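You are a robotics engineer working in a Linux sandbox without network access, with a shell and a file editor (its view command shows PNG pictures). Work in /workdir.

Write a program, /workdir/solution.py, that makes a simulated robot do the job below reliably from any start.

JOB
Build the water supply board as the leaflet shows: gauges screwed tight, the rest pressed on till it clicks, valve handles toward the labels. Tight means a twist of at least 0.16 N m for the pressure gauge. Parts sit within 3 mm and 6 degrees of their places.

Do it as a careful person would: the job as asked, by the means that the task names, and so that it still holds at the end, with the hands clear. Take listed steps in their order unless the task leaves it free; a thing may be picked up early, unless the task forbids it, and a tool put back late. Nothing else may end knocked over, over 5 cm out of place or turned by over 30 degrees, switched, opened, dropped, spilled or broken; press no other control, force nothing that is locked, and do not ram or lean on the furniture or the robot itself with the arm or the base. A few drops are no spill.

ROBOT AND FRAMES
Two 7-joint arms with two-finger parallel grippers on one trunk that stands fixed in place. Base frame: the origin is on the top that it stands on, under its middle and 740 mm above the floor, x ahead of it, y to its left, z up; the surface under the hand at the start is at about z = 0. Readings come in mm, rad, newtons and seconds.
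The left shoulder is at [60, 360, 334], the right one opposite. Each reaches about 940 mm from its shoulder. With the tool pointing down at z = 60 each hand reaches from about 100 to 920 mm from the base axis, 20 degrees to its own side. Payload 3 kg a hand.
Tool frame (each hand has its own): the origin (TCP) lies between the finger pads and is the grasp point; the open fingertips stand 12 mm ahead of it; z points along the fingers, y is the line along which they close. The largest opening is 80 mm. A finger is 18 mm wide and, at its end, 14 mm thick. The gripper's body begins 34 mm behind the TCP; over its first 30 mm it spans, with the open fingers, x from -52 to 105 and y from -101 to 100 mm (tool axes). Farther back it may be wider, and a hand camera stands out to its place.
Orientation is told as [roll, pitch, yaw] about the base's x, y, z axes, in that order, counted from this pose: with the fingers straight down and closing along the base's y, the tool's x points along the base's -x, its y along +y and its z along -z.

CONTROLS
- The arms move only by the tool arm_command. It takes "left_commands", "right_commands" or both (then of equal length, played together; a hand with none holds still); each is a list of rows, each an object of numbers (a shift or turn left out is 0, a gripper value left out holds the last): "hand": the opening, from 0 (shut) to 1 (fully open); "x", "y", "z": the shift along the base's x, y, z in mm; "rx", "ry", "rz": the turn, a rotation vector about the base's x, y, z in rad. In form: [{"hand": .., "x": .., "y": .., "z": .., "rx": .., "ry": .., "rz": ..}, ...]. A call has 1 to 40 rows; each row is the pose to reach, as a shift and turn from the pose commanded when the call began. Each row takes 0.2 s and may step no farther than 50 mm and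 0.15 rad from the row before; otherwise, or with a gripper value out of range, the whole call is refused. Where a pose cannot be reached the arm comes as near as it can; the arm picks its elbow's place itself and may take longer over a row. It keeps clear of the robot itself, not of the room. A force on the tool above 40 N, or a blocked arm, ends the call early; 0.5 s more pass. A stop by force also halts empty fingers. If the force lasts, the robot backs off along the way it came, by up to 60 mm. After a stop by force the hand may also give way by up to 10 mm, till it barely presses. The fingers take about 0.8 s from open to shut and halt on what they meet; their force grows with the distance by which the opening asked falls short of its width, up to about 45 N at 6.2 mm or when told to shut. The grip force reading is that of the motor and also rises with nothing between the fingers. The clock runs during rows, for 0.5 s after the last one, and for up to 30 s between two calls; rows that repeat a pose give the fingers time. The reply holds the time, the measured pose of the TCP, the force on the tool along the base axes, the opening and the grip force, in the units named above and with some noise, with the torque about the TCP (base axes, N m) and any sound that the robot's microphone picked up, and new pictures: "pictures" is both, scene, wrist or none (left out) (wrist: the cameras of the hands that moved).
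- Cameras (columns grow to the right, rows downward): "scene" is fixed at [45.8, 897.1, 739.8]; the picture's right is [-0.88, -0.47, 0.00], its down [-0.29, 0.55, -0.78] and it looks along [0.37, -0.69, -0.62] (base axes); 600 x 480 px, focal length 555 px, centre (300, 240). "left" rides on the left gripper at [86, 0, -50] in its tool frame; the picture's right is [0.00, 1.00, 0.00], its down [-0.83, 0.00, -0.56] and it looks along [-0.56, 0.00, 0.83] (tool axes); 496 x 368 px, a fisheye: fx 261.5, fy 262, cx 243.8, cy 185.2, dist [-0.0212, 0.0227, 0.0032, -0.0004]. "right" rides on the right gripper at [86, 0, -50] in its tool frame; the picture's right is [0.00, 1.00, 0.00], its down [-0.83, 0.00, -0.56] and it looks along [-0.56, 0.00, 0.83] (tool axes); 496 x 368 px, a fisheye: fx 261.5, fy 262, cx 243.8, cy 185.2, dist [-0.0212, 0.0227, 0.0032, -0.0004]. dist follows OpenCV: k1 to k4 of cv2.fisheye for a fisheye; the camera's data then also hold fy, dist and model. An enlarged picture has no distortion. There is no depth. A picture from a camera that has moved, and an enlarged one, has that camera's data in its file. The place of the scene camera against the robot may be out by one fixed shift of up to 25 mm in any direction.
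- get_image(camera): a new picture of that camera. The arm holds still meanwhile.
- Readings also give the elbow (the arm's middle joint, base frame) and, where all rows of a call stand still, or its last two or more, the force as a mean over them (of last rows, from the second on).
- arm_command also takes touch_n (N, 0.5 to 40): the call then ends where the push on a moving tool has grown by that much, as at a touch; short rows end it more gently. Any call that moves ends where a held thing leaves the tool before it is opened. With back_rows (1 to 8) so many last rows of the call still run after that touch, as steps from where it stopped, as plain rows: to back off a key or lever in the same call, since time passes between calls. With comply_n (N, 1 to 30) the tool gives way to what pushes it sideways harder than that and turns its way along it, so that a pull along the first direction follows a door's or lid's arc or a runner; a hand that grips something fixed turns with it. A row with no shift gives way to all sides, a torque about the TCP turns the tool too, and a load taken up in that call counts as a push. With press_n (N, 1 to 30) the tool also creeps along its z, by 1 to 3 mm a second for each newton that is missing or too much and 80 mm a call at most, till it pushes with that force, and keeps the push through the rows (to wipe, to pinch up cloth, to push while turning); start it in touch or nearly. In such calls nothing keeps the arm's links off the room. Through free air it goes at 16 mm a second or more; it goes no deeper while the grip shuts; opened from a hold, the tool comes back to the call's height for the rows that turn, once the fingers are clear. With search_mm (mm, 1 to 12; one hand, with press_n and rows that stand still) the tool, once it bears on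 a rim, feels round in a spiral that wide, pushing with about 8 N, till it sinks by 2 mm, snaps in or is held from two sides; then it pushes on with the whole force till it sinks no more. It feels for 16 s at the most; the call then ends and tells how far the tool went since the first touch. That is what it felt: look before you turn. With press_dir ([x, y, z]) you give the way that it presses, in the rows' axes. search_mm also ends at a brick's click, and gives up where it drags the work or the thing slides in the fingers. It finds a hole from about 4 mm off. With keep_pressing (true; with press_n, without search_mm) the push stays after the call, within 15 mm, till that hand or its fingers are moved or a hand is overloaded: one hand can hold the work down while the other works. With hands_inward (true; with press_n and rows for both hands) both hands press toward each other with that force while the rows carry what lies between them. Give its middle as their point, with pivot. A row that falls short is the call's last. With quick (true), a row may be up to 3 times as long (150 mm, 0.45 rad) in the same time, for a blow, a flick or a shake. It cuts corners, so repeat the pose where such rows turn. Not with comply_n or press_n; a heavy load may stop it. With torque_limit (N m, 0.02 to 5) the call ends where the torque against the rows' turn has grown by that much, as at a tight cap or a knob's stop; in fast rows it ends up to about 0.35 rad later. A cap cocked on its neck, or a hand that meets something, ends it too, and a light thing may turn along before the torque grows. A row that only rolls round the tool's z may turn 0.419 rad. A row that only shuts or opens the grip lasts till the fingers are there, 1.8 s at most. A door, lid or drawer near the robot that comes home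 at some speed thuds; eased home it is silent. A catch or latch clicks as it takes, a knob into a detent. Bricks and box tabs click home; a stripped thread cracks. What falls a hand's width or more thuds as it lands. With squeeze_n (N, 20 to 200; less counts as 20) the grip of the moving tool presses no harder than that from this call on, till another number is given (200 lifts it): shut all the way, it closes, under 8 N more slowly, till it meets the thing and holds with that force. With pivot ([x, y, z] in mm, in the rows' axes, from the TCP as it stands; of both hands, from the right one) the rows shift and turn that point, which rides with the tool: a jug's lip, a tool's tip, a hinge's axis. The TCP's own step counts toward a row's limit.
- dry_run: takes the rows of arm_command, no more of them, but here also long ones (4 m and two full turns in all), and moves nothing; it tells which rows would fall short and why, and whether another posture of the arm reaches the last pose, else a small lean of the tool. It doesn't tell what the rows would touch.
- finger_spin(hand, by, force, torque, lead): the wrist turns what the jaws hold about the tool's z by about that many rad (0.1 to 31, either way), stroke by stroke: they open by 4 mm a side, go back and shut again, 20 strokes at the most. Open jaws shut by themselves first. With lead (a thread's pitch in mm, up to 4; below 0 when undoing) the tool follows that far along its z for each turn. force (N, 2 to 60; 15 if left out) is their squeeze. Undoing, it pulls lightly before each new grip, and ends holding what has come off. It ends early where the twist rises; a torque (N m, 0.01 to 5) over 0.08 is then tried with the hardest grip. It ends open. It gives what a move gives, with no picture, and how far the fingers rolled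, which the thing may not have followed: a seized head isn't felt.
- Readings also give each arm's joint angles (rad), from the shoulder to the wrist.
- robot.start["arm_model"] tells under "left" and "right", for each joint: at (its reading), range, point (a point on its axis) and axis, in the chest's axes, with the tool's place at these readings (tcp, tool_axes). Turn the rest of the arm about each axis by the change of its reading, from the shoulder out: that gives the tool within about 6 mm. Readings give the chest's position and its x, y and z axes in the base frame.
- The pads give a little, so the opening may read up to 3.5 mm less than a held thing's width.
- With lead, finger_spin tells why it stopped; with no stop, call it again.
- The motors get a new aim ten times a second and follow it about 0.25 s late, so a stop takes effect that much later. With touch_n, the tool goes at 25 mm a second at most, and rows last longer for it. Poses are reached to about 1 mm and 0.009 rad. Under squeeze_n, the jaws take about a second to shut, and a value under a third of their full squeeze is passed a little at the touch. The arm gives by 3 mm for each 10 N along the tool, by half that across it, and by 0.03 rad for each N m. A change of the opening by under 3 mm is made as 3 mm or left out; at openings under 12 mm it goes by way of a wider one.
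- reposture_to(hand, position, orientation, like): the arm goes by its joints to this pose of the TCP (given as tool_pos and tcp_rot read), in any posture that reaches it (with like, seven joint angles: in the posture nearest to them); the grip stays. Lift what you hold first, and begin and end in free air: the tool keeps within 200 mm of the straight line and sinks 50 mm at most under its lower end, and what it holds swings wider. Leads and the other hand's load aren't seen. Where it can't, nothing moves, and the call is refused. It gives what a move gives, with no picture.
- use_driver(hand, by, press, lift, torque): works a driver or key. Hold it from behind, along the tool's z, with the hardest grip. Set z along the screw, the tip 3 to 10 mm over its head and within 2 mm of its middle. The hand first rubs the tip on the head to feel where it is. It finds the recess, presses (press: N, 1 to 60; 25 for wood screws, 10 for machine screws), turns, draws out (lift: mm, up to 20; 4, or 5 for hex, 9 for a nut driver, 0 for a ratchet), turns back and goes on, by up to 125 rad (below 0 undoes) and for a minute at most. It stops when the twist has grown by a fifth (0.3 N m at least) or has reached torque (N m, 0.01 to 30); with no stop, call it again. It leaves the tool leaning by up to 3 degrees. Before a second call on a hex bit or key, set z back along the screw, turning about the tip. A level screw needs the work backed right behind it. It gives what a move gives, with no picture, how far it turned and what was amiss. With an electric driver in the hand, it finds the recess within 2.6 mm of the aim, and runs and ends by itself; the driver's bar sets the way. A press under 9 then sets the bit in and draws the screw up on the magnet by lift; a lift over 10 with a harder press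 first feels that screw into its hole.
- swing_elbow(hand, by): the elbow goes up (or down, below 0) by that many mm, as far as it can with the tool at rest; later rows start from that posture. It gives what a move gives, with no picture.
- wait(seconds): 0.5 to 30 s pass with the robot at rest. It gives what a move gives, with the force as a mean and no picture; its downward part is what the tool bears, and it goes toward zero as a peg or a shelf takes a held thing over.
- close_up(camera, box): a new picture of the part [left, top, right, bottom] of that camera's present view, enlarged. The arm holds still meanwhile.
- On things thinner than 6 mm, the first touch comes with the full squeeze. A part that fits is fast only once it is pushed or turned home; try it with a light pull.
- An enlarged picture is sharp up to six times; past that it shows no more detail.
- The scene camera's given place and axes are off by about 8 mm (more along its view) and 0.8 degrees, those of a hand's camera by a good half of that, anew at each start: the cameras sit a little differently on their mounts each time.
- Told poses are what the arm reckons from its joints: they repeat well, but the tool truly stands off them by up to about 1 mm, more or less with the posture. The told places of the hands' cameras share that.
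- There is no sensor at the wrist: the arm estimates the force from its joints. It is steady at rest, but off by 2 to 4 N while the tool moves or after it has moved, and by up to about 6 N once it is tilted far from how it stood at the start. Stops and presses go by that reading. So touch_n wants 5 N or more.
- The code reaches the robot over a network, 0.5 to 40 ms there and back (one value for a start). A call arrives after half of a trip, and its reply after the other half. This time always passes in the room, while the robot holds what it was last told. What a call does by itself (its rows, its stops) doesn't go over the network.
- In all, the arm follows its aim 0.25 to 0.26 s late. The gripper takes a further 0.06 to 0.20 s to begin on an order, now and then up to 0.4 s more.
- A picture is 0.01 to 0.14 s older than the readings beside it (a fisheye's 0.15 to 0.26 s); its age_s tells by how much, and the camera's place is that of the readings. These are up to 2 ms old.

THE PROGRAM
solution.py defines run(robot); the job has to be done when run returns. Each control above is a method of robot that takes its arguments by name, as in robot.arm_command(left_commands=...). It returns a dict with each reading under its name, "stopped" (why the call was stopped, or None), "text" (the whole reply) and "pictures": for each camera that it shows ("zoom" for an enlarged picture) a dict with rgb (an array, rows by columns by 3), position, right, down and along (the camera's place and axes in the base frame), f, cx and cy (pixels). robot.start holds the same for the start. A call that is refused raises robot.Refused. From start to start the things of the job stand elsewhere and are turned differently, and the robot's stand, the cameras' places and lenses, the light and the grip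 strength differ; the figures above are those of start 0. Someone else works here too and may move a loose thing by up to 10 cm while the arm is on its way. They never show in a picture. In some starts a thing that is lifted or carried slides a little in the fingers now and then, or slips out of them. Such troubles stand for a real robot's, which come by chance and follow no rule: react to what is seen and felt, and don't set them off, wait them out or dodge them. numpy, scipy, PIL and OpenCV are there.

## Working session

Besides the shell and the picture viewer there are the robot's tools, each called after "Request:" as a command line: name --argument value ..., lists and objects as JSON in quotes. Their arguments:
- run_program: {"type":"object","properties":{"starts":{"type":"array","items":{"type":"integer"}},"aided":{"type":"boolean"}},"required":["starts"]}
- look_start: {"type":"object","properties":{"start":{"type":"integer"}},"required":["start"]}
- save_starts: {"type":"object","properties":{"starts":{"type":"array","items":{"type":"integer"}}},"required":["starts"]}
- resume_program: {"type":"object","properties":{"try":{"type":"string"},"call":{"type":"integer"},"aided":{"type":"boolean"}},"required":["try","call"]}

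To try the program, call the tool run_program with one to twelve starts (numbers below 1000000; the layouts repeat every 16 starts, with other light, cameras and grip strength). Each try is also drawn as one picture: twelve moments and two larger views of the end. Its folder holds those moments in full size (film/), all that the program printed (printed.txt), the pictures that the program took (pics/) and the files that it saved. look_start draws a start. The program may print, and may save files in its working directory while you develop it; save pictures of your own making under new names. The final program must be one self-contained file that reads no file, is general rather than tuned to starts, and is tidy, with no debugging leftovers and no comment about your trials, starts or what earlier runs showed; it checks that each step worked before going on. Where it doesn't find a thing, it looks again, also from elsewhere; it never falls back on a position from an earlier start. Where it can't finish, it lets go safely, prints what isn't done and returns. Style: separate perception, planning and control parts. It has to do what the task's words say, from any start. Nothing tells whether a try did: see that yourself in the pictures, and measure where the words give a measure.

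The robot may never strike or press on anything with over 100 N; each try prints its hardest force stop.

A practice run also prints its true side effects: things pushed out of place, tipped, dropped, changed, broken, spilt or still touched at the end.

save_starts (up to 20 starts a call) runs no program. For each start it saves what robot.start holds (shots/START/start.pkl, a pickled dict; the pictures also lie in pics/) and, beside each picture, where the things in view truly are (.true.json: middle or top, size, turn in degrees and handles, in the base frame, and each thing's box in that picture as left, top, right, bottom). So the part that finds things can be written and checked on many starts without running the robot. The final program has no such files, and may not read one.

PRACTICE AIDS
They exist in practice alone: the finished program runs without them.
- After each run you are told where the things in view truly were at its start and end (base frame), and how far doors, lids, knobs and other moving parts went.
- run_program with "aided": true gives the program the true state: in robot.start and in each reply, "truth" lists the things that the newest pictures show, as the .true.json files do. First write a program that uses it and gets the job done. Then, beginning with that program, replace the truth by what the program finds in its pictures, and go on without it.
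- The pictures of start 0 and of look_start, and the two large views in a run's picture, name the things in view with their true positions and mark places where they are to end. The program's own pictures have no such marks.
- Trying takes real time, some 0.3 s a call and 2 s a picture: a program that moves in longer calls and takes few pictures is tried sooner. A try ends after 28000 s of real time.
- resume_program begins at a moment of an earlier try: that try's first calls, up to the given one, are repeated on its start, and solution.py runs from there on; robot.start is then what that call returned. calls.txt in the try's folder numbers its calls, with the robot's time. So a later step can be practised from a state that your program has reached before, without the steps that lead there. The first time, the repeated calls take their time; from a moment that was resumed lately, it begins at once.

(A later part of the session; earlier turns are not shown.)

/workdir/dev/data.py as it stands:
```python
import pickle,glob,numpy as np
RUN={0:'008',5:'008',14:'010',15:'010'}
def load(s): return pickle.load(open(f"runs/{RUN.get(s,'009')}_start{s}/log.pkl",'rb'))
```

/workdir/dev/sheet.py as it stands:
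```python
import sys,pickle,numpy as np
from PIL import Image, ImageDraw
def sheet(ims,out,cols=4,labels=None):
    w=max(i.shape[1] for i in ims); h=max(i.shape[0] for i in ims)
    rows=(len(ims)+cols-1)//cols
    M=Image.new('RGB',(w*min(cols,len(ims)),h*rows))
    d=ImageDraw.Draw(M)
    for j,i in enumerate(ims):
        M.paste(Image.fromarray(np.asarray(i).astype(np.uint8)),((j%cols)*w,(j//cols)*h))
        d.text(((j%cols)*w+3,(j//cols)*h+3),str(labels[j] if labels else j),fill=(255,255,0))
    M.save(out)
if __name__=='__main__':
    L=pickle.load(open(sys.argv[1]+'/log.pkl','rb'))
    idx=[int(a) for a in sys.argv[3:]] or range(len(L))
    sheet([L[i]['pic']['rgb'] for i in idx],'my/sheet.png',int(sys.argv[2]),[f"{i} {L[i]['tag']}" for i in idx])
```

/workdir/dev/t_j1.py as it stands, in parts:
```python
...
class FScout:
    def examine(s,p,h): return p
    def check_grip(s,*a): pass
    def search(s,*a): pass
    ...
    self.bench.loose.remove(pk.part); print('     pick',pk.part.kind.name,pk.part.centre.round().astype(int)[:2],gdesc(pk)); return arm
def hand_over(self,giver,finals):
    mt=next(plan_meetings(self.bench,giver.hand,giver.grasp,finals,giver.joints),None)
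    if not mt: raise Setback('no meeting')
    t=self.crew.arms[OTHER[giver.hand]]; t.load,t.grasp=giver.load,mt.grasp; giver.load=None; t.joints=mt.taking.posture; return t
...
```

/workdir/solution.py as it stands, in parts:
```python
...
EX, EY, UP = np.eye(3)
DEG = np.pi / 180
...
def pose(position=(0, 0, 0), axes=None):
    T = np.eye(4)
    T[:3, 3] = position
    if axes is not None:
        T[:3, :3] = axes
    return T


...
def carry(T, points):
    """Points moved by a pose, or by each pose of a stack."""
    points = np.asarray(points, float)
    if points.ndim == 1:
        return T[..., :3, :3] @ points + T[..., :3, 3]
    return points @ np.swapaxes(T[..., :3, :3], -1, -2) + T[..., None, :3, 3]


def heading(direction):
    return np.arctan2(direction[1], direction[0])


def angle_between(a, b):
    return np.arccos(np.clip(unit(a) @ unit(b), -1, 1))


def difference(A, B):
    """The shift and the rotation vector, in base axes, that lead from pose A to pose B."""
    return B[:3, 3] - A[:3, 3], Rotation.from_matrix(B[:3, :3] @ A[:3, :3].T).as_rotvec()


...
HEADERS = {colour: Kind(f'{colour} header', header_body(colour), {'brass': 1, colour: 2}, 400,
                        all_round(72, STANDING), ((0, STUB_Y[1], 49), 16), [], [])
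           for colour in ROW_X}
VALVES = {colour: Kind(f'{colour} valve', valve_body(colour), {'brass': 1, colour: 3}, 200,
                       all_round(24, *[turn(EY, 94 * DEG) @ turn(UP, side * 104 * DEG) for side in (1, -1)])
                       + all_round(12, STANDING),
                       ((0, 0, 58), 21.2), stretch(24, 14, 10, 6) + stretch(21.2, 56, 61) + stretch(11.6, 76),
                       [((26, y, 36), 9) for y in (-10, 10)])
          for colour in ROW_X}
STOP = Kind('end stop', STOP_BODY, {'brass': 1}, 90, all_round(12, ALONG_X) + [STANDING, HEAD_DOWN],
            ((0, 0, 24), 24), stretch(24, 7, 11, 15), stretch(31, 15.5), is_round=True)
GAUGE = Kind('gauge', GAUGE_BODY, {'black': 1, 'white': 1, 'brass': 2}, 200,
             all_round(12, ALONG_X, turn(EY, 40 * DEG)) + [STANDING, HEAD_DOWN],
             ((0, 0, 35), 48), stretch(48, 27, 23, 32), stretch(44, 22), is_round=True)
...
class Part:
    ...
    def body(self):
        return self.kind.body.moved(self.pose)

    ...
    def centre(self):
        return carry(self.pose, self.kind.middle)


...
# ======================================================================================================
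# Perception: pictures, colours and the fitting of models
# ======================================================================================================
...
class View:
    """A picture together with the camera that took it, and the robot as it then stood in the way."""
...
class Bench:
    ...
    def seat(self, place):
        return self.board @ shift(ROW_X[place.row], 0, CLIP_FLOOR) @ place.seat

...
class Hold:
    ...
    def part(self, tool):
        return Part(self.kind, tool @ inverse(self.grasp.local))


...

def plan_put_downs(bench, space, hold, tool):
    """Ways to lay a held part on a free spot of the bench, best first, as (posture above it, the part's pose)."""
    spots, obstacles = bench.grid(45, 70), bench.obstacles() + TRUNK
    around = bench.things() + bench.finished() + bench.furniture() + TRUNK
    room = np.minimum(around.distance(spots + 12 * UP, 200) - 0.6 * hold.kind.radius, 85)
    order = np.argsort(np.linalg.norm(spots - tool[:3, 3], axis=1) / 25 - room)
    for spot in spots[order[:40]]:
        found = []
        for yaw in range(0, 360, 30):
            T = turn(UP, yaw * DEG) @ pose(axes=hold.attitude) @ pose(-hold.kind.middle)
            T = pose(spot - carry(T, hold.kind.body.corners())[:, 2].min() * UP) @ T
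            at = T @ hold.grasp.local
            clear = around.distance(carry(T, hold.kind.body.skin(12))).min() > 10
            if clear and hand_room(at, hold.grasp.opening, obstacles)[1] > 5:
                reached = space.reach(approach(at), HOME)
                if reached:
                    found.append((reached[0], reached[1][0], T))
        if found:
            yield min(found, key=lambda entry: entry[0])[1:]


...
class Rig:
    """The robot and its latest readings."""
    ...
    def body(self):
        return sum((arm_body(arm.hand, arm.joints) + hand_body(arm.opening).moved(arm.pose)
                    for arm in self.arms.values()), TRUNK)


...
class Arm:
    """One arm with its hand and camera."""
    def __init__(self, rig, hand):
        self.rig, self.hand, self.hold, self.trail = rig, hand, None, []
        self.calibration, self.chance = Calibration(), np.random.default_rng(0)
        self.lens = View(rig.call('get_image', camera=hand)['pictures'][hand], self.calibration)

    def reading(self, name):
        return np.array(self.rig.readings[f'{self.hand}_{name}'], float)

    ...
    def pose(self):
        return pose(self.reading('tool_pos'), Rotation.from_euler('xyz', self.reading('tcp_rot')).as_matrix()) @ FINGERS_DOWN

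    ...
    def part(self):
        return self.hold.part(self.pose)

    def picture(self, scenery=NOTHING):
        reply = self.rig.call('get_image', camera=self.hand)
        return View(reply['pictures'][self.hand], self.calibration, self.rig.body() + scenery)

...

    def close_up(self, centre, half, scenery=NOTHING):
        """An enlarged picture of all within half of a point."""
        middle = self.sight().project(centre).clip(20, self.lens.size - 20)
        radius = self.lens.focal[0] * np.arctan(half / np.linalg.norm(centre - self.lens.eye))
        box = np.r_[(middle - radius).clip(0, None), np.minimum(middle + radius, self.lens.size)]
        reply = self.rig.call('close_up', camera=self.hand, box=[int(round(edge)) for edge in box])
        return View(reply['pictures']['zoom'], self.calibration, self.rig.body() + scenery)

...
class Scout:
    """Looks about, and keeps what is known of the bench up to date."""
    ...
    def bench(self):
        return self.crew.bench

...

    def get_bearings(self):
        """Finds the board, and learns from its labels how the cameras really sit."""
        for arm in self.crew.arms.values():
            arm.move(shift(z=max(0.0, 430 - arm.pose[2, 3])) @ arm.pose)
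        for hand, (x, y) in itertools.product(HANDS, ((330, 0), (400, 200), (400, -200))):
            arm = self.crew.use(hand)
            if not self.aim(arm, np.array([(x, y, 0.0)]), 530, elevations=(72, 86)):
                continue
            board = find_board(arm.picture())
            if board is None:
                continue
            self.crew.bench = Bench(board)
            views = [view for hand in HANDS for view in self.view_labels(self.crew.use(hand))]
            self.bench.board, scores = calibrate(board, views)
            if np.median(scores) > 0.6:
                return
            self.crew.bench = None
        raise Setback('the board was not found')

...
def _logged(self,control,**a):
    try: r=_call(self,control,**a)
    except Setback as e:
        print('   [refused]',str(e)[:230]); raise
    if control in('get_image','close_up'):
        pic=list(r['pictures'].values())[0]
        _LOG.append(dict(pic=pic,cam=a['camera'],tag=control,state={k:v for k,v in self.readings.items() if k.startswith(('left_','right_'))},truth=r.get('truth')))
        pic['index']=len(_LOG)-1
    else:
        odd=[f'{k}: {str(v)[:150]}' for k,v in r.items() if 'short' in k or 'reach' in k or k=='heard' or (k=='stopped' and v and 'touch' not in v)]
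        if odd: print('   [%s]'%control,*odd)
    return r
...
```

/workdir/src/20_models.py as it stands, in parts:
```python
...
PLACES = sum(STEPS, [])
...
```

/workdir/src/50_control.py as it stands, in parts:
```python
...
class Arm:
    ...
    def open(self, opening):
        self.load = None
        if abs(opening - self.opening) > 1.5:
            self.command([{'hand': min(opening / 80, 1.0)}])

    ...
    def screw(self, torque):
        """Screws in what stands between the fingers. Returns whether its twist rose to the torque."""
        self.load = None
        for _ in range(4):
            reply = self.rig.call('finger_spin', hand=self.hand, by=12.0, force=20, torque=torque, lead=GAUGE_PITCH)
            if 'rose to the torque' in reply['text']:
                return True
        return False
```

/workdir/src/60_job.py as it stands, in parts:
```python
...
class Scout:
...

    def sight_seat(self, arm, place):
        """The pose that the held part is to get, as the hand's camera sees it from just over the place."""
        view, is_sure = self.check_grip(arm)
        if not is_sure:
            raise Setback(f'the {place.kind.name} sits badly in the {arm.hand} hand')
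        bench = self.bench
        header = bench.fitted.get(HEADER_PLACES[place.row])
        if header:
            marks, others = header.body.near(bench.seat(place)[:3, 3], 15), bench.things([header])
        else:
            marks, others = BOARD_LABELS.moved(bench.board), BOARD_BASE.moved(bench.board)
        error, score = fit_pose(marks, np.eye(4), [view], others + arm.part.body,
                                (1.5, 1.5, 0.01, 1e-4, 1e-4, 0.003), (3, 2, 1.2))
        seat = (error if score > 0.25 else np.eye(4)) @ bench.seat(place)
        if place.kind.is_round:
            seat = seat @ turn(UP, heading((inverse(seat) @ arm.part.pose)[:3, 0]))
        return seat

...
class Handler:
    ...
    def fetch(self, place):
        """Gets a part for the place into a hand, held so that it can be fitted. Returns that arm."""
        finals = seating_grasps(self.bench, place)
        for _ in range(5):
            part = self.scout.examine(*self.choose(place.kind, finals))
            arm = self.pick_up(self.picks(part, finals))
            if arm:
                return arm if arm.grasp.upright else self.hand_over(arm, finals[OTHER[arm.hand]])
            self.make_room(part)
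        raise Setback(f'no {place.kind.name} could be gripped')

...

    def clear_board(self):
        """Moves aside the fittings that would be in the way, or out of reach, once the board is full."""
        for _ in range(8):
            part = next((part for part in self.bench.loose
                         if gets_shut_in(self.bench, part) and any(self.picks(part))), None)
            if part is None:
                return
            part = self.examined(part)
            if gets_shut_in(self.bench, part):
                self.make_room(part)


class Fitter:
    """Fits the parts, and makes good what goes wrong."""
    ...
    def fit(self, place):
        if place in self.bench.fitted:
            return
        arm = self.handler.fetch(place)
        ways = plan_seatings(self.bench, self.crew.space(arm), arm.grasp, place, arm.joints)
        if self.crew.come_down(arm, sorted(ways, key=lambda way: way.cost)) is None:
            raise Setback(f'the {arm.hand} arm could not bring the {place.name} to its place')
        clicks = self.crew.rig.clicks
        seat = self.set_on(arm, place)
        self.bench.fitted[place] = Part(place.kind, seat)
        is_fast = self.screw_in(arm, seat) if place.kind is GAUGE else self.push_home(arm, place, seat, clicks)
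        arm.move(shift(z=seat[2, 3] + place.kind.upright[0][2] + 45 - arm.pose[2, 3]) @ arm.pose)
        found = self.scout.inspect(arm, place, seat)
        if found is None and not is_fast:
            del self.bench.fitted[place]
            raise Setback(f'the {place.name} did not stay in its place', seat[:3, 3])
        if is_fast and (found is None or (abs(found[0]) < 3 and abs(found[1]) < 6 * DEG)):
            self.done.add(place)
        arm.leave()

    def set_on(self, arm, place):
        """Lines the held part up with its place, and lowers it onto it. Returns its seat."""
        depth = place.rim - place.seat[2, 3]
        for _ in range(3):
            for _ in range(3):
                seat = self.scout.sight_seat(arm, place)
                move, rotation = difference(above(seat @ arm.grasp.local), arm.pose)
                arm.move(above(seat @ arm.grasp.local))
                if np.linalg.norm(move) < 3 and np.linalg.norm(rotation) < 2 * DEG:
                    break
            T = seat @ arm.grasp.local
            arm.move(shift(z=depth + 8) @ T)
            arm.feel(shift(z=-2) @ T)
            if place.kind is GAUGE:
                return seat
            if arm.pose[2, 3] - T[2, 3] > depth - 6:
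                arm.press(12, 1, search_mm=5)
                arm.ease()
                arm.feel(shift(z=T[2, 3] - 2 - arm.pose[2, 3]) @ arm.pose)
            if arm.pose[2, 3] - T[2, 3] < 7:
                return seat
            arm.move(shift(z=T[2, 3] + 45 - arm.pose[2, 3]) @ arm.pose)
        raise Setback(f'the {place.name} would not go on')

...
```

```bash
cd /workdir; cat dev/lib.py dev/sv.py dev/t_p4.py dev/t_p6.py; ls shots/0 shots/0/pics; python -c "
import json;d=json.load(open('shots/0/pics/000_scene.true.json'));print(json.dumps(d)[:2500])"
```

```text
import glob,sys,pickle,time
sys.path.insert(0,'/workdir/dev')
for _f in sorted(glob.glob('/workdir/src/*.py')): exec(compile(open(_f).read(),_f,'exec'))
from data import load
from sheet import sheet
np.set_printoptions(precision=2,suppress=True,linewidth=160)
def overlay(view,bodies,crop=None,size=400,others=None,gamma=.75,edges=True):
    """crop=(centre,half) in mm"""
    if crop is None: lo=np.zeros(2); k=size/view.size.max()
    else:
        r=crop[1]/view.grain(crop[0]); lo=view.project(np.array(crop[0],float))-r; k=size/(2*r)
    im=cv2.warpAffine(view.rgb,np.array([[k,0,-lo[0]*k],[0,k,-lo[1]*k]]),(size,size),flags=cv2.INTER_CUBIC)
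    im=np.ascontiguousarray((255*(im/255.)**gamma).astype(np.uint8))
    for b in bodies:
        try: P=outline_points(b,others or NOTHING,view,max(.5,4*view.grain(b.centres.mean(0))/k))[0]
        except ValueError: continue
        for u,v in (view.project(P)-lo)*k: cv2.circle(im,(int(u*16),int(v*16)),12,(0,255,0),-1,shift=4)
    return im
KINDS={'hot ball valve':VALVES['red'],'cold ball valve':VALVES['blue'],'brass end stop':STOP,'pressure gauge':GAUGE,'hot water header':HEADERS['red'],'cold water header':HEADERS['blue']}
def cover_of(state):
    b=NOTHING
    for h in HANDS:
        q=np.array(state[h+'_joint angles']); T=pose(state[h+'_tool_pos'],Rotation.from_euler('xyz',state[h+'_tcp_rot']).as_matrix())@FINGERS_DOWN
        b=b+arm_body(h,q)+hand_body(state[h+'_grip_width']).moved(T)
    return b
def tilt_of(T): return angle_between(T[:3,2],UP)/DEG
def load_survey(s):
    f=sorted(glob.glob(f'/workdir/runs/0*_start{s}/log.pkl'))
    for g in f[::-1]:
        D=pickle.load(open(g,'rb'))
        if isinstance(D,dict) and 'tiles' in D: break
    else: return None
    B=D['board']; cal={h:Calibration(*D['cal'][h]) for h in D['cal']}
    bench=Bench(B); L=D['log']
    def V(i):
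        v=View(L[i]['pic'],cal[L[i]['cam']],cover_of(L[i]['state'])+TRUNK+bench.furniture()); v.index=i; return v
    wide=[V(i) for i in D['wide']]; tiles=[]
    for c,idx in D['tiles']:
        t=Tile(c,105,bench.furniture()+TRUNK)
        for i in idx: t.add(V(i))
        tiles.append(t)
    return bench,wide,tiles,L
def truth_of(L):
    seen={}
    for e in L:
        for t in e['truth'] or []:
            if t['name'] in KINDS and not any(n==t['name'] and np.linalg.norm(np.array(c)-t['centre'])<6 for n,c in seen): seen[(t['name'],tuple(t['centre']))]=t
    return list(seen.values())
def compare(found,L):
    T=truth_of(L); errs=[]
    for p in found:
        d=[np.linalg.norm(p.centre-t['centre']) if KINDS[t['name']] is p.kind else 1e3 for t in T]
        if T and min(d)<15: t=T.pop(int(np.argmin(d))); errs.append(f"{p.kind.name[0]}{p.kind.name.split()[-1][0]}{min(d):.0f}/{abs(tilt_of(p.pose)-t["tilt"]):.0f}({p.certainty*100:.0f})")
        else: print('   extra',p.kind.name,p.centre.round(),round(tilt_of(p.pose)),round(p.certainty,2),getattr(p,'dbg',''))
    for t in T: print('   missed',t['name'],t['centre'],t['tilt'])
    print('  ',' '.join(errs))
exec(open('/workdir/dev/lib.py').read()); exec(open('/workdir/dev/sv.py').read())
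class C: pass
for s in map(int,sys.argv[1:]):
    r=load_survey(s)
    if not r: continue
    bench,wide,tiles,L=r; c=C(); c.bench=bench; t0=time.process_time()
    Scout(c).interpret(tiles,None)
    print(s,round(time.process_time()-t0,1),'s',len(bench.loose),'peg',bench.pegboard.centres[0].round() if bench.pegboard.solids else None)
    compare(bench.loose,L); sys.stdout.flush()
    pickle.dump([(p.kind.name,p.pose) for p in bench.loose]+[('peg',bench.pegboard.solids[0].frame@shift(z=-4.5))],open(f'my/inv{s}.pkl','wb'))
exec(open('/workdir/dev/lib.py').read()); exec(open('/workdir/dev/sv.py').read())
DEBUG=True
def go(s,xy,kinds=FITTINGS):
    bench,wide,tiles,L=load_survey(s); views=[v for t in tiles for v in t.views]
    inv=pickle.load(open(f'my/inv{s}.pkl','rb')); bench.pegboard=PEGBOARD.moved(inv[-1][1])
    print('start',s,xy)
    if kinds is not FITTINGS:
        p=Patch(carry(bench.board,(35,0,18.)),720,5,views,bench.things()).merge()
    else:
        t=min(tiles,key=lambda t:np.abs(t.centre[:2]-xy).max()); p=Patch(t.centre,150,2.5,t.views[:4],bench.things()); print(len(t.views))
    return find_parts(p,views,bench.things(),kinds)
if __name__=='__main__':
    go(1,(306,-447),list(HEADERS.values())); go(5,(306,-447),list(HEADERS.values())); go(1,(179,29)); go(7,(402,368))
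shots/0:
pics
start.pkl

shots/0/pics:
000_left.json
000_left.png
000_left.true.json
000_right.json
000_right.png
000_right.true.json
000_scene.json
000_scene.png
000_scene.true.json
{"time_s": 0.0, "things": [{"name": "cold water header", "centre": [452.0, -402.0, 32.0], "size": [344.0, 28.0, 64.0], "yaw": 165.0, "tilt": 0, "foot_top_z": [0.0, 64.0], "box": [344, 123, 454, 177]}, {"name": "hot water header", "centre": [364.0, -288.0, 32.0], "size": [344.0, 28.0, 64.0], "yaw": 7.0, "tilt": 0, "foot_top_z": [0.0, 64.0], "box": [346, 148, 483, 197]}, {"name": "pressure gauge", "centre": [605.0, 272.0, 22.0], "size": [48.0, 48.0, 44.0], "yaw": -132.0, "tilt": 0, "foot_top_z": [0.0, 44.0], "box": [190, 258, 215, 284]}, {"name": "pressure gauge", "centre": [475.0, 1.0, 22.0], "size": [48.0, 48.0, 44.0], "yaw": 123.0, "tilt": 0, "foot_top_z": [0.0, 44.0], "box": [312, 207, 334, 231]}, {"name": "cold ball valve", "centre": [198.0, 202.0, 15.0], "size": [38.0, 44.0, 78.0], "yaw": -139.0, "tilt": 94, "foot_top_z": [-12.0, 42.0], "box": [396, 310, 425, 347]}, {"name": "cold ball valve", "centre": [488.0, 562.0, 15.0], "size": [38.0, 44.0, 78.0], "yaw": 15.0, "tilt": 94, "foot_top_z": [-12.0, 42.0], "box": [139, 387, 172, 438]}, {"name": "cold ball valve", "centre": [234.0, 273.0, 21.0], "size": [38.0, 44.0, 78.0], "yaw": 121.0, "tilt": 94, "foot_top_z": [-3.0, 44.0], "box": [356, 323, 394, 357]}, {"name": "hot ball valve", "centre": [654.0, 354.0, 15.0], "size": [38.0, 44.0, 78.0], "yaw": 101.0, "tilt": 94, "foot_top_z": [-12.0, 42.0], "box": [135, 280, 173, 309]}, {"name": "hot ball valve", "centre": [335.0, 355.0, 24.0], "size": [38.0, 44.0, 78.0], "yaw": 141.0, "tilt": 94, "foot_top_z": [-3.0, 51.0], "box": [281, 337, 329, 366]}, {"name": "brass end stop", "centre": [293.0, 279.0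, 21.0], "size": [24.0, 24.0, 31.0], "yaw": 141.0, "tilt": 90, "foot_top_z": [6.0, 37.0], "box": [335, 325, 356, 342]}, {"name": "brass end stop", "centre": [296.0, 504.0, 12.0], "size": [24.0, 24.0, 31.0], "yaw": -116.0, "tilt": 90, "foot_top_z": [0.0, 24.0], "box": [268, 424, 293, 448]}, {"name": "brass end stop", "centre": [522.0, 182.0, 12.0], "size": [24.0, 24.0, 31.0], "yaw": -107.0, "tilt": 90, "foot_top_z": [0.0, 24.0], "box": [255, 257, 272, 273]}, {"name": "leaflet", "centre": [639.0, -4.0, 193.0], "size": [420.0, 193.0, 265.0], "yaw": -91.0, "tilt": 0, "foot_top_z": [60.0, 325.0], "box": [169, 51, 337, 250]}, {"name": "fitting pegboard", "centre": [365.0, 340.0, 10.0], "size": [200.0, 266.0, 20.0], "yaw": -90.0, "tilt": 0, "foot_top_z": [0.0, 21.0], "box": [197, 287, 380, 425]}, {"name": "leaflet", "centre": [991.0, -225.0, 233.0], "size": [420.0, 193.0, 26
```

```bash
cd /workdir; grep -v "^Setback" my/ga.txt | sed -n 1,200p | cut -c1-150 | grep -A32 "^start 8 \["; grep -A14 "^start 2 \[" my/ga.txt | cut -c1-150; grep Setback my/g[ab].txt | sort | uniq -c
```

```text
start 8 [330.  45.]
     pick red valve [476 107] l side w24+12 at[0, 3, 5] tilt5 m10.2
        put at [632. 504.  15.]
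     pick red header [ 327 -197] l UP w16+12 at[0, -12, 49] tilt0 m21.8
  red header left cost 2.4 t 43
     pick blue header [ 533 -351] r UP w16+12 at[0, -12, 49] tilt0 m21.8
  blue header right cost 2.4 t 43
     pick gauge [312 529] l UP w48+12 at[0, 0, 35] tilt0 m21.8
  gauge on the red header left cost 3.0 t 196
     pick gauge [464  -8] r side w48+12 at[0, -1, 35] tilt15 m8.0
        put at [ 365. -275.   22.]
     pick gauge [ 365 -275] l UP w48+12 at[0, 0, 35] tilt0 m21.8
  gauge on the blue header left cost 6.8 t 207
     pick red valve [479 537] l side w24+12 at[1, 3, 14] tilt4 m11.0
  red valve on stub 1 of the red header right cost 2.4 t 224
     pick red valve [632 504] l side w24+12 at[1, 3, 14] tilt4 m11.0
  red valve on stub 3 of the red header right cost 2.5 t 228
     pick blue valve [184 191] r side w9+12 at[28, 17, 36] tilt4 m6.3 e[64, 64, 65]
  blue valve on stub 1 of the blue header left cost 3.3 t 234
     pick blue valve [328 296] r side w24+12 at[2, 7, 12] tilt19 m7.5
  blue valve on stub 3 of the blue header left cost 3.4 t 240
     pick blue valve [234 313] r side w24+12 at[0, 10, 11] tilt11 m7.2
  blue valve on stub 4 of the blue header left cost 5.4 t 246
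start 8 done 9 t 246
start 10 [ 280. -155.]
     pick red header [ 426 -441] r UP w16+12 at[0, -12, 49] tilt0 m21.8 e[-64, -64, 65]
  red header right cost 3.5 t 8
     pick blue header [ 243 -566] r UP w16+12 at[0, -12, 49] tilt0 m21.8 e[0, 0, 40]
  blue header right cost 9.9 t 9
     pick end stop [297 136] r side w24+12 at[7, 0, 5] tilt15 m9.3
  end stop on stub 2 of the red header left cost 2.4 t 20
     pick end stop [395 224] l side w24+12 at[6, 0, 12] tilt30 m5.4
  end stop on stub 4 of the red header right cost 6.6 t 24
start 2 [ 280. -155.]
     pick red header [ 228 -474] r side w16+12 at[0, -11, 49] tilt15 m10.5
        put at [ -40. -705.   32.]
     pick red header [ -40 -705] r UP w16+12 at[0, -12, 49] tilt0 m21.8
  red header right cost 4.6 t 43
     pick blue header [ 263 -597] r UP w16+12 at[0, -12, 49] tilt0 m21.8
  blue header right cost 10.4 t 44
     pick end stop [432 338] r side w24+12 at[7, 0, 5] tilt15 m9.3
  end stop on stub 2 of the red header left cost 2.5 t 66
     pick end stop [456  67] r side w31+12 at[9, 4, 16] tilt23 m1.5 SKEW
        put at [ 315. -475.   12.]
     pick end stop [ 315 -475] r side w24+12 at[8, 5, 4] tilt17 m6.9
  end stop on stub 4 of the red header left cost 2.7 t 94
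     pick red valve [322  65] l side w24+12 at[-1, 3, 15] tilt5 m11.1
Setback: there was no room to put the red valve down.
      8 my/ga.txt:Setback: the end stop could not be gripped.
     18 my/ga.txt:Setback: there was no room to put the red valve down.
```

```bash
cd /workdir; pkill -f t_j1.py; cat > dev/hooks.py <<'EOF'


# ---- development hooks ----
import pickle as _pk, time as _tm, functools as _ft, traceback as _tb
np.set_printoptions(precision=1,suppress=True,linewidth=200)
_LOG=[]; _FITS=[]; _T0=_tm.time(); _S={'t':0,'n':0,'truth':None,'depth':0}
_F=open('log.txt','w')
_KINDS={'hot ball valve':VALVES['red'],'cold ball valve':VALVES['blue'],'brass end stop':STOP,'pressure gauge':GAUGE,'hot water header':HEADERS['red'],'cold water header':HEADERS['blue']}
def _say(*a): print('%4d %5.0f %5.0f'%(_S['n'],_S['t'],_tm.time()-_T0),' '*_S['depth'],*a,file=_F,flush=True)
_print=print
def print(*a,**k):
    if 'file' not in k: _say('PRINT',*a)
    _print(*a,**k)
_call=Rig.call
def _logged(self,control,**a):
    class R:
        Refused=self.robot.Refused
    robot=self.robot
    def f(**a):
        _S['n']+=1
        try: r=getattr(robot,control)(**a)
        except robot.Refused as e:
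            _say('[refused]',control,str(e)[:200]); raise
        _S['t']=r.get('time_s',_S['t'])
        if control in('get_image','close_up'):
            pic=list(r['pictures'].values())[0]; _S['truth']=r.get('truth')
            _LOG.append(dict(pic=pic,cam=a['camera'],tag=control,n=_S['n'],state={k:v for k,v in {**self.readings,**r}.items() if k.startswith(('left_','right_'))},truth=r.get('truth')))
            pic['index']=len(_LOG)-1
        else:
            odd=[f'{k}: {str(v)[:130]}' for k,v in r.items() if 'short' in k or 'reach' in k or k=='heard' or (k=='stopped' and v)]
            if control=='finger_spin' or 'search_mm' in a: odd.append(' | '.join(l for l in r['text'].split('\n') if not l.startswith(('left_','right_','chest','time')))[:400])
            if odd: _say('[%s]'%control,*odd)
        return r
    setattr(R,control,staticmethod(f)); self.robot=R
    try: return _call(self,control,**a)
    finally: self.robot=robot
Rig.call=_logged
_vinit=View.__init__
def _vi(self,picture,*a,**k):
    _vinit(self,picture,*a,**k); self.index=picture.get('index')
View.__init__=_vi
def _tilt(T): return angle_between(T[:3,2],UP)/DEG
def _vs_truth(p):
    ts=[t for t in _S['truth'] or [] if _KINDS.get(t['name']) is p.kind]
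    if not ts: return ''
    t=min(ts,key=lambda t:np.linalg.norm(p.centre-t['centre']))
    return f"err{p.centre-t['centre']} tilt {_tilt(p.pose):.0f}/{t['tilt']}"
def _d(x):
    if isinstance(x,Part): return f'<{x.kind.name} {x.centre.round().astype(int).tolist()} t{_tilt(x.pose):.0f}>'
    if isinstance(x,Arm): return x.hand
    if isinstance(x,(Place,Kind)): return x.name
    if isinstance(x,Grasp): return f"{'UP' if x.upright else 'side'} w{x.width:.0f}+{x.spare:.0f} at{x.local[:3,3]} m{x.merit:.1f}"+(' SKEW' if x.skew else '')
    if isinstance(x,np.ndarray): return str(x[:3,3])+f't{min(_tilt(x),180-_tilt(x)):.0f}' if x.shape==(4,4) else str(x) if x.size<8 else ''
    if isinstance(x,(float,np.floating)): return f'{x:.2f}'
    if isinstance(x,tuple): return '('+' '.join(map(_d,x))+')'
    if isinstance(x,(str,int,bool,np.bool_)) or x is None: return str(x)
    return ''
def _trace(cls,name,after=None,enter=True):
    f=getattr(cls,name)
    @_ft.wraps(f)
    def g(self,*a,**k):
        head=' '.join(filter(None,[name,_d(self),*map(_d,a),*[f'{n}={_d(v)}' for n,v in k.items()]]))
        if enter: _say(head)
        _S['depth']+=1
        try: r=f(self,*a,**k)
        except Setback as e:
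            _S['depth']-=1
            if not hasattr(e,'told'): e.told=True; _say(head,'!!',e)
            raise
        _S['depth']-=1
        if after or not enter: _say('=' if enter else head+' =',_d(r),after(self,r,*a) if after else '')
        return r
    setattr(cls,name,g)
def _state(arm,*a): return f"at {arm.pose[:3,3]} F{arm.reading('force')} w{arm.opening:.1f}"
for _n in ('take','feel','press','shove','ease','screw','shut'): _trace(Arm,_n,_state,False)
for _n in ('fetch','pick_up','hand_over','put_down','make_room','clear_board'): _trace(Handler,_n)
for _n in ('fit','set_on','push_home','screw_in'): _trace(Fitter,_n)
_trace(Scout,'get_bearings',lambda s,r:f'{s.bench.board[:3,3]} {heading(s.bench.board[:3,0])/DEG:.2f}')
_trace(Scout,'survey',lambda s,r,*a:' '.join(map(_d,s.bench.loose)))
_trace(Scout,'examine',lambda s,r,*a:_vs_truth(r)+f' c{r.certainty:.2f}')
_trace(Scout,'recheck',lambda s,r,arm,p:_vs_truth(p)+' '+_S['fit'],False)
_trace(Scout,'check_grip',lambda s,r,arm,*a:_d(arm.grasp)+' '+_vs_truth(arm.part)+' '+_S['fit'],False)
_trace(Scout,'sight_seat',lambda s,r,arm,pl:f"off{(r-s.bench.seat(pl))[:3,3]} "+_S['fit'],False)
_trace(Scout,'inspect',lambda s,r,arm,pl,seat:_vs_truth(Part(pl.kind,seat))+' '+_S['fit'],False)
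_travel=Arm.travel
def _tr(self,space,goal):
    r=_travel(self,space,goal)
    if not r: _say('travel failed',self.hand,self.joints,goal)
    return r
Arm.travel=_tr
_fit_pose=fit_pose
def fit_pose(body,T,views,others,spread,*a,**k):
    import sys
    r=_fit_pose(body,T,views,others,spread,*a,**k); who=sys._getframe(1).f_code.co_name
    if who in('recheck','sight_seat','inspect'): _note(who,body,T,views,others,r)
    return r
_fit_held=fit_held
def fit_held(part,tool,views,others,*a,**k):
    r=_fit_held(part,tool,views,others,*a,**k); _note('held',part.kind.body,part.pose,views,others,r,tool=tool); return r
def _plain(b): return [(s.colour,s.corners,s.frame,s.half,s.is_round) for s in b.solids]
def _note(who,body,T,views,others,r,**more):
    c=body.centres.mean(0); rot=difference(T,r[0])[1]/DEG
    _S['fit']=f'#{len(_FITS)} s{r[1]:.2f} d{carry(r[0],c)-carry(T,c)} r{rot}'
    _FITS.append(dict(who=who,body=_plain(body),T=T,T1=r[0],score=r[1],others=_plain(others),views=[(v.index,v.calibration.offset.copy(),v.calibration.cast,_plain(v.cover)) for v in views],**more))
_interpret=Scout.interpret
def _int(self,tiles,*a):
    _SURVEYS.append(dict(board=self.bench.board,tiles=[(t.centre,[v.index for v in t.views]) for t in tiles],cal={h:(x.calibration.offset,x.calibration.cast) for h,x in self.crew.arms.items()}))
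    return _interpret(self,tiles,*a)
_SURVEYS=[]; Scout.interpret=_int
_fit=Fitter.fit
def _snap(self,place):
    b=self.bench
    _SNAPS.append(dict(n=_S['n'],place=PLACES.index(place),board=b.board,peg=_plain(b.pegboard),loose=[(p.kind.name,p.pose) for p in b.loose],fitted={PLACES.index(k):p.pose for k,p in b.fitted.items()},done=[PLACES.index(p) for p in self.done],cal={h:(x.calibration.offset,x.calibration.cast) for h,x in self.crew.arms.items()}))
    _pk.dump(_SNAPS,open('snaps.pkl','wb'))
    return _fit(self,place)
_SNAPS=[]; Fitter.fit=_snap
_run=run
def run(robot):
    try: _run(robot)
    except Exception: _say(_tb.format_exc()); raise
    finally:
        for e in _LOG: e['pic']=dict(e['pic'],rgb=cv2.imencode('.png',np.ascontiguousarray(e['pic']['rgb']))[1])
        _pk.dump(dict(log=_LOG,fits=_FITS,surveys=_SURVEYS),open('job.pkl','wb'))
EOF
cat > dev/mk.sh <<'EOF'
#!/bin/bash
cd /workdir; cat src/*.py dev/hooks.py "$@" > solution.py; python -m py_compile solution.py && wc -l solution.py
EOF
chmod +x dev/mk.sh; dev/mk.sh; df -h /workdir | tail -1; du -sh runs; head -5 runs/025*start3/calls.txt 2>/dev/null | cut -c1-200; ls runs | tail -5
```

```text
2311 solution.py
/dev/vda        252G  4.5G   77G   6% /
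3.1G	runs
025_start13
025_start14
025_start15
025_start6
025_start9
```

Request:
run_program --starts '[4]' --aided true

```text
start 4: the program ran to its end; ended at 2764 s after 1719 calls; force stops 2, the hardest at 44 N; side effects: none; picture: runs/026_start4/film.png
truly, at the start (base frame, mm): cold water header middle [259.0, -560.0, 32.0], turned 19.0 degrees; hot water header middle [344.0, -418.0, 32.0], turned 6.0 degrees; pressure gauge middle [516.0, 312.0, 24.0], turned -89.0 degrees; pressure gauge middle [457.0, -265.0, 22.0], turned 36.0 degrees; cold ball valve middle [407.0, 246.0, 24.0], turned 76.0 degrees; cold ball valve middle [208.0, 370.0, 15.0], turned -165.0 degrees; cold ball valve middle [477.0, 57.0, 19.0], turned -17.0 degrees; hot ball valve middle [372.0, 358.0, 17.0], turned -120.0 degrees; hot ball valve middle [313.0, 288.0, 24.0], turned -69.0 degrees; brass end stop middle [621.0, 230.0, 12.0], turned 74.0 degrees; brass end stop middle [89.0, 0.0, 12.0], turned -41.0 degrees; leaflet middle [637.0, -92.0, 193.0], turned -92.0 degrees; fitting pegboard middle [352.0, 234.0, 10.0], turned -91.0 degrees; panel schedule middle [991.0, 115.0, 233.0], turned 90.0 degrees
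truly, at the end (base frame, mm): cold water header middle [274.0, -105.0, 62.0], turned -90.0 degrees; hot water header middle [386.0, -105.0, 62.0], turned -90.0 degrees; pressure gauge middle [386.0, 13.0, 89.0], turned 134.0 degrees; cold ball valve middle [266.0, -177.0, 111.0], turned -89.0 degrees; cold ball valve middle [266.0, -236.0, 111.0], turned -93.0 degrees; cold ball valve middle [266.0, -57.0, 111.0], turned -90.0 degrees; hot ball valve middle [378.0, -177.0, 111.0], turned -91.0 degrees; hot ball valve middle [378.0, -57.0, 111.0], turned -90.0 degrees; brass end stop middle [386.0, -117.0, 88.0], turned -16.0 degrees; brass end stop middle [274.0, -117.0, 88.0], turned -31.0 degrees; brass end stop middle [386.0, -237.0, 88.0], turned -63.0 degrees
Setback: the blue header would not go on.
Setback: the gauge on the red header did not stay in its place.
solution.py:2275: UserWarning: Gimbal lock detected. Setting third angle to zero since it is not possible to uniquely determine all angles.
  r=_travel(self,space,goal)
Setback: the gauge on the red header did not stay in its place.
Setback: the right arm was stopped: stopped (right hand): the force on the tool passed its limit at 44 N (the readings are from after the stop); the commanded pose is now the measured one.
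Setback: the blue valve could not be gripped.
Setback: the blue valve could not be gripped.
The water supply board is built.
```

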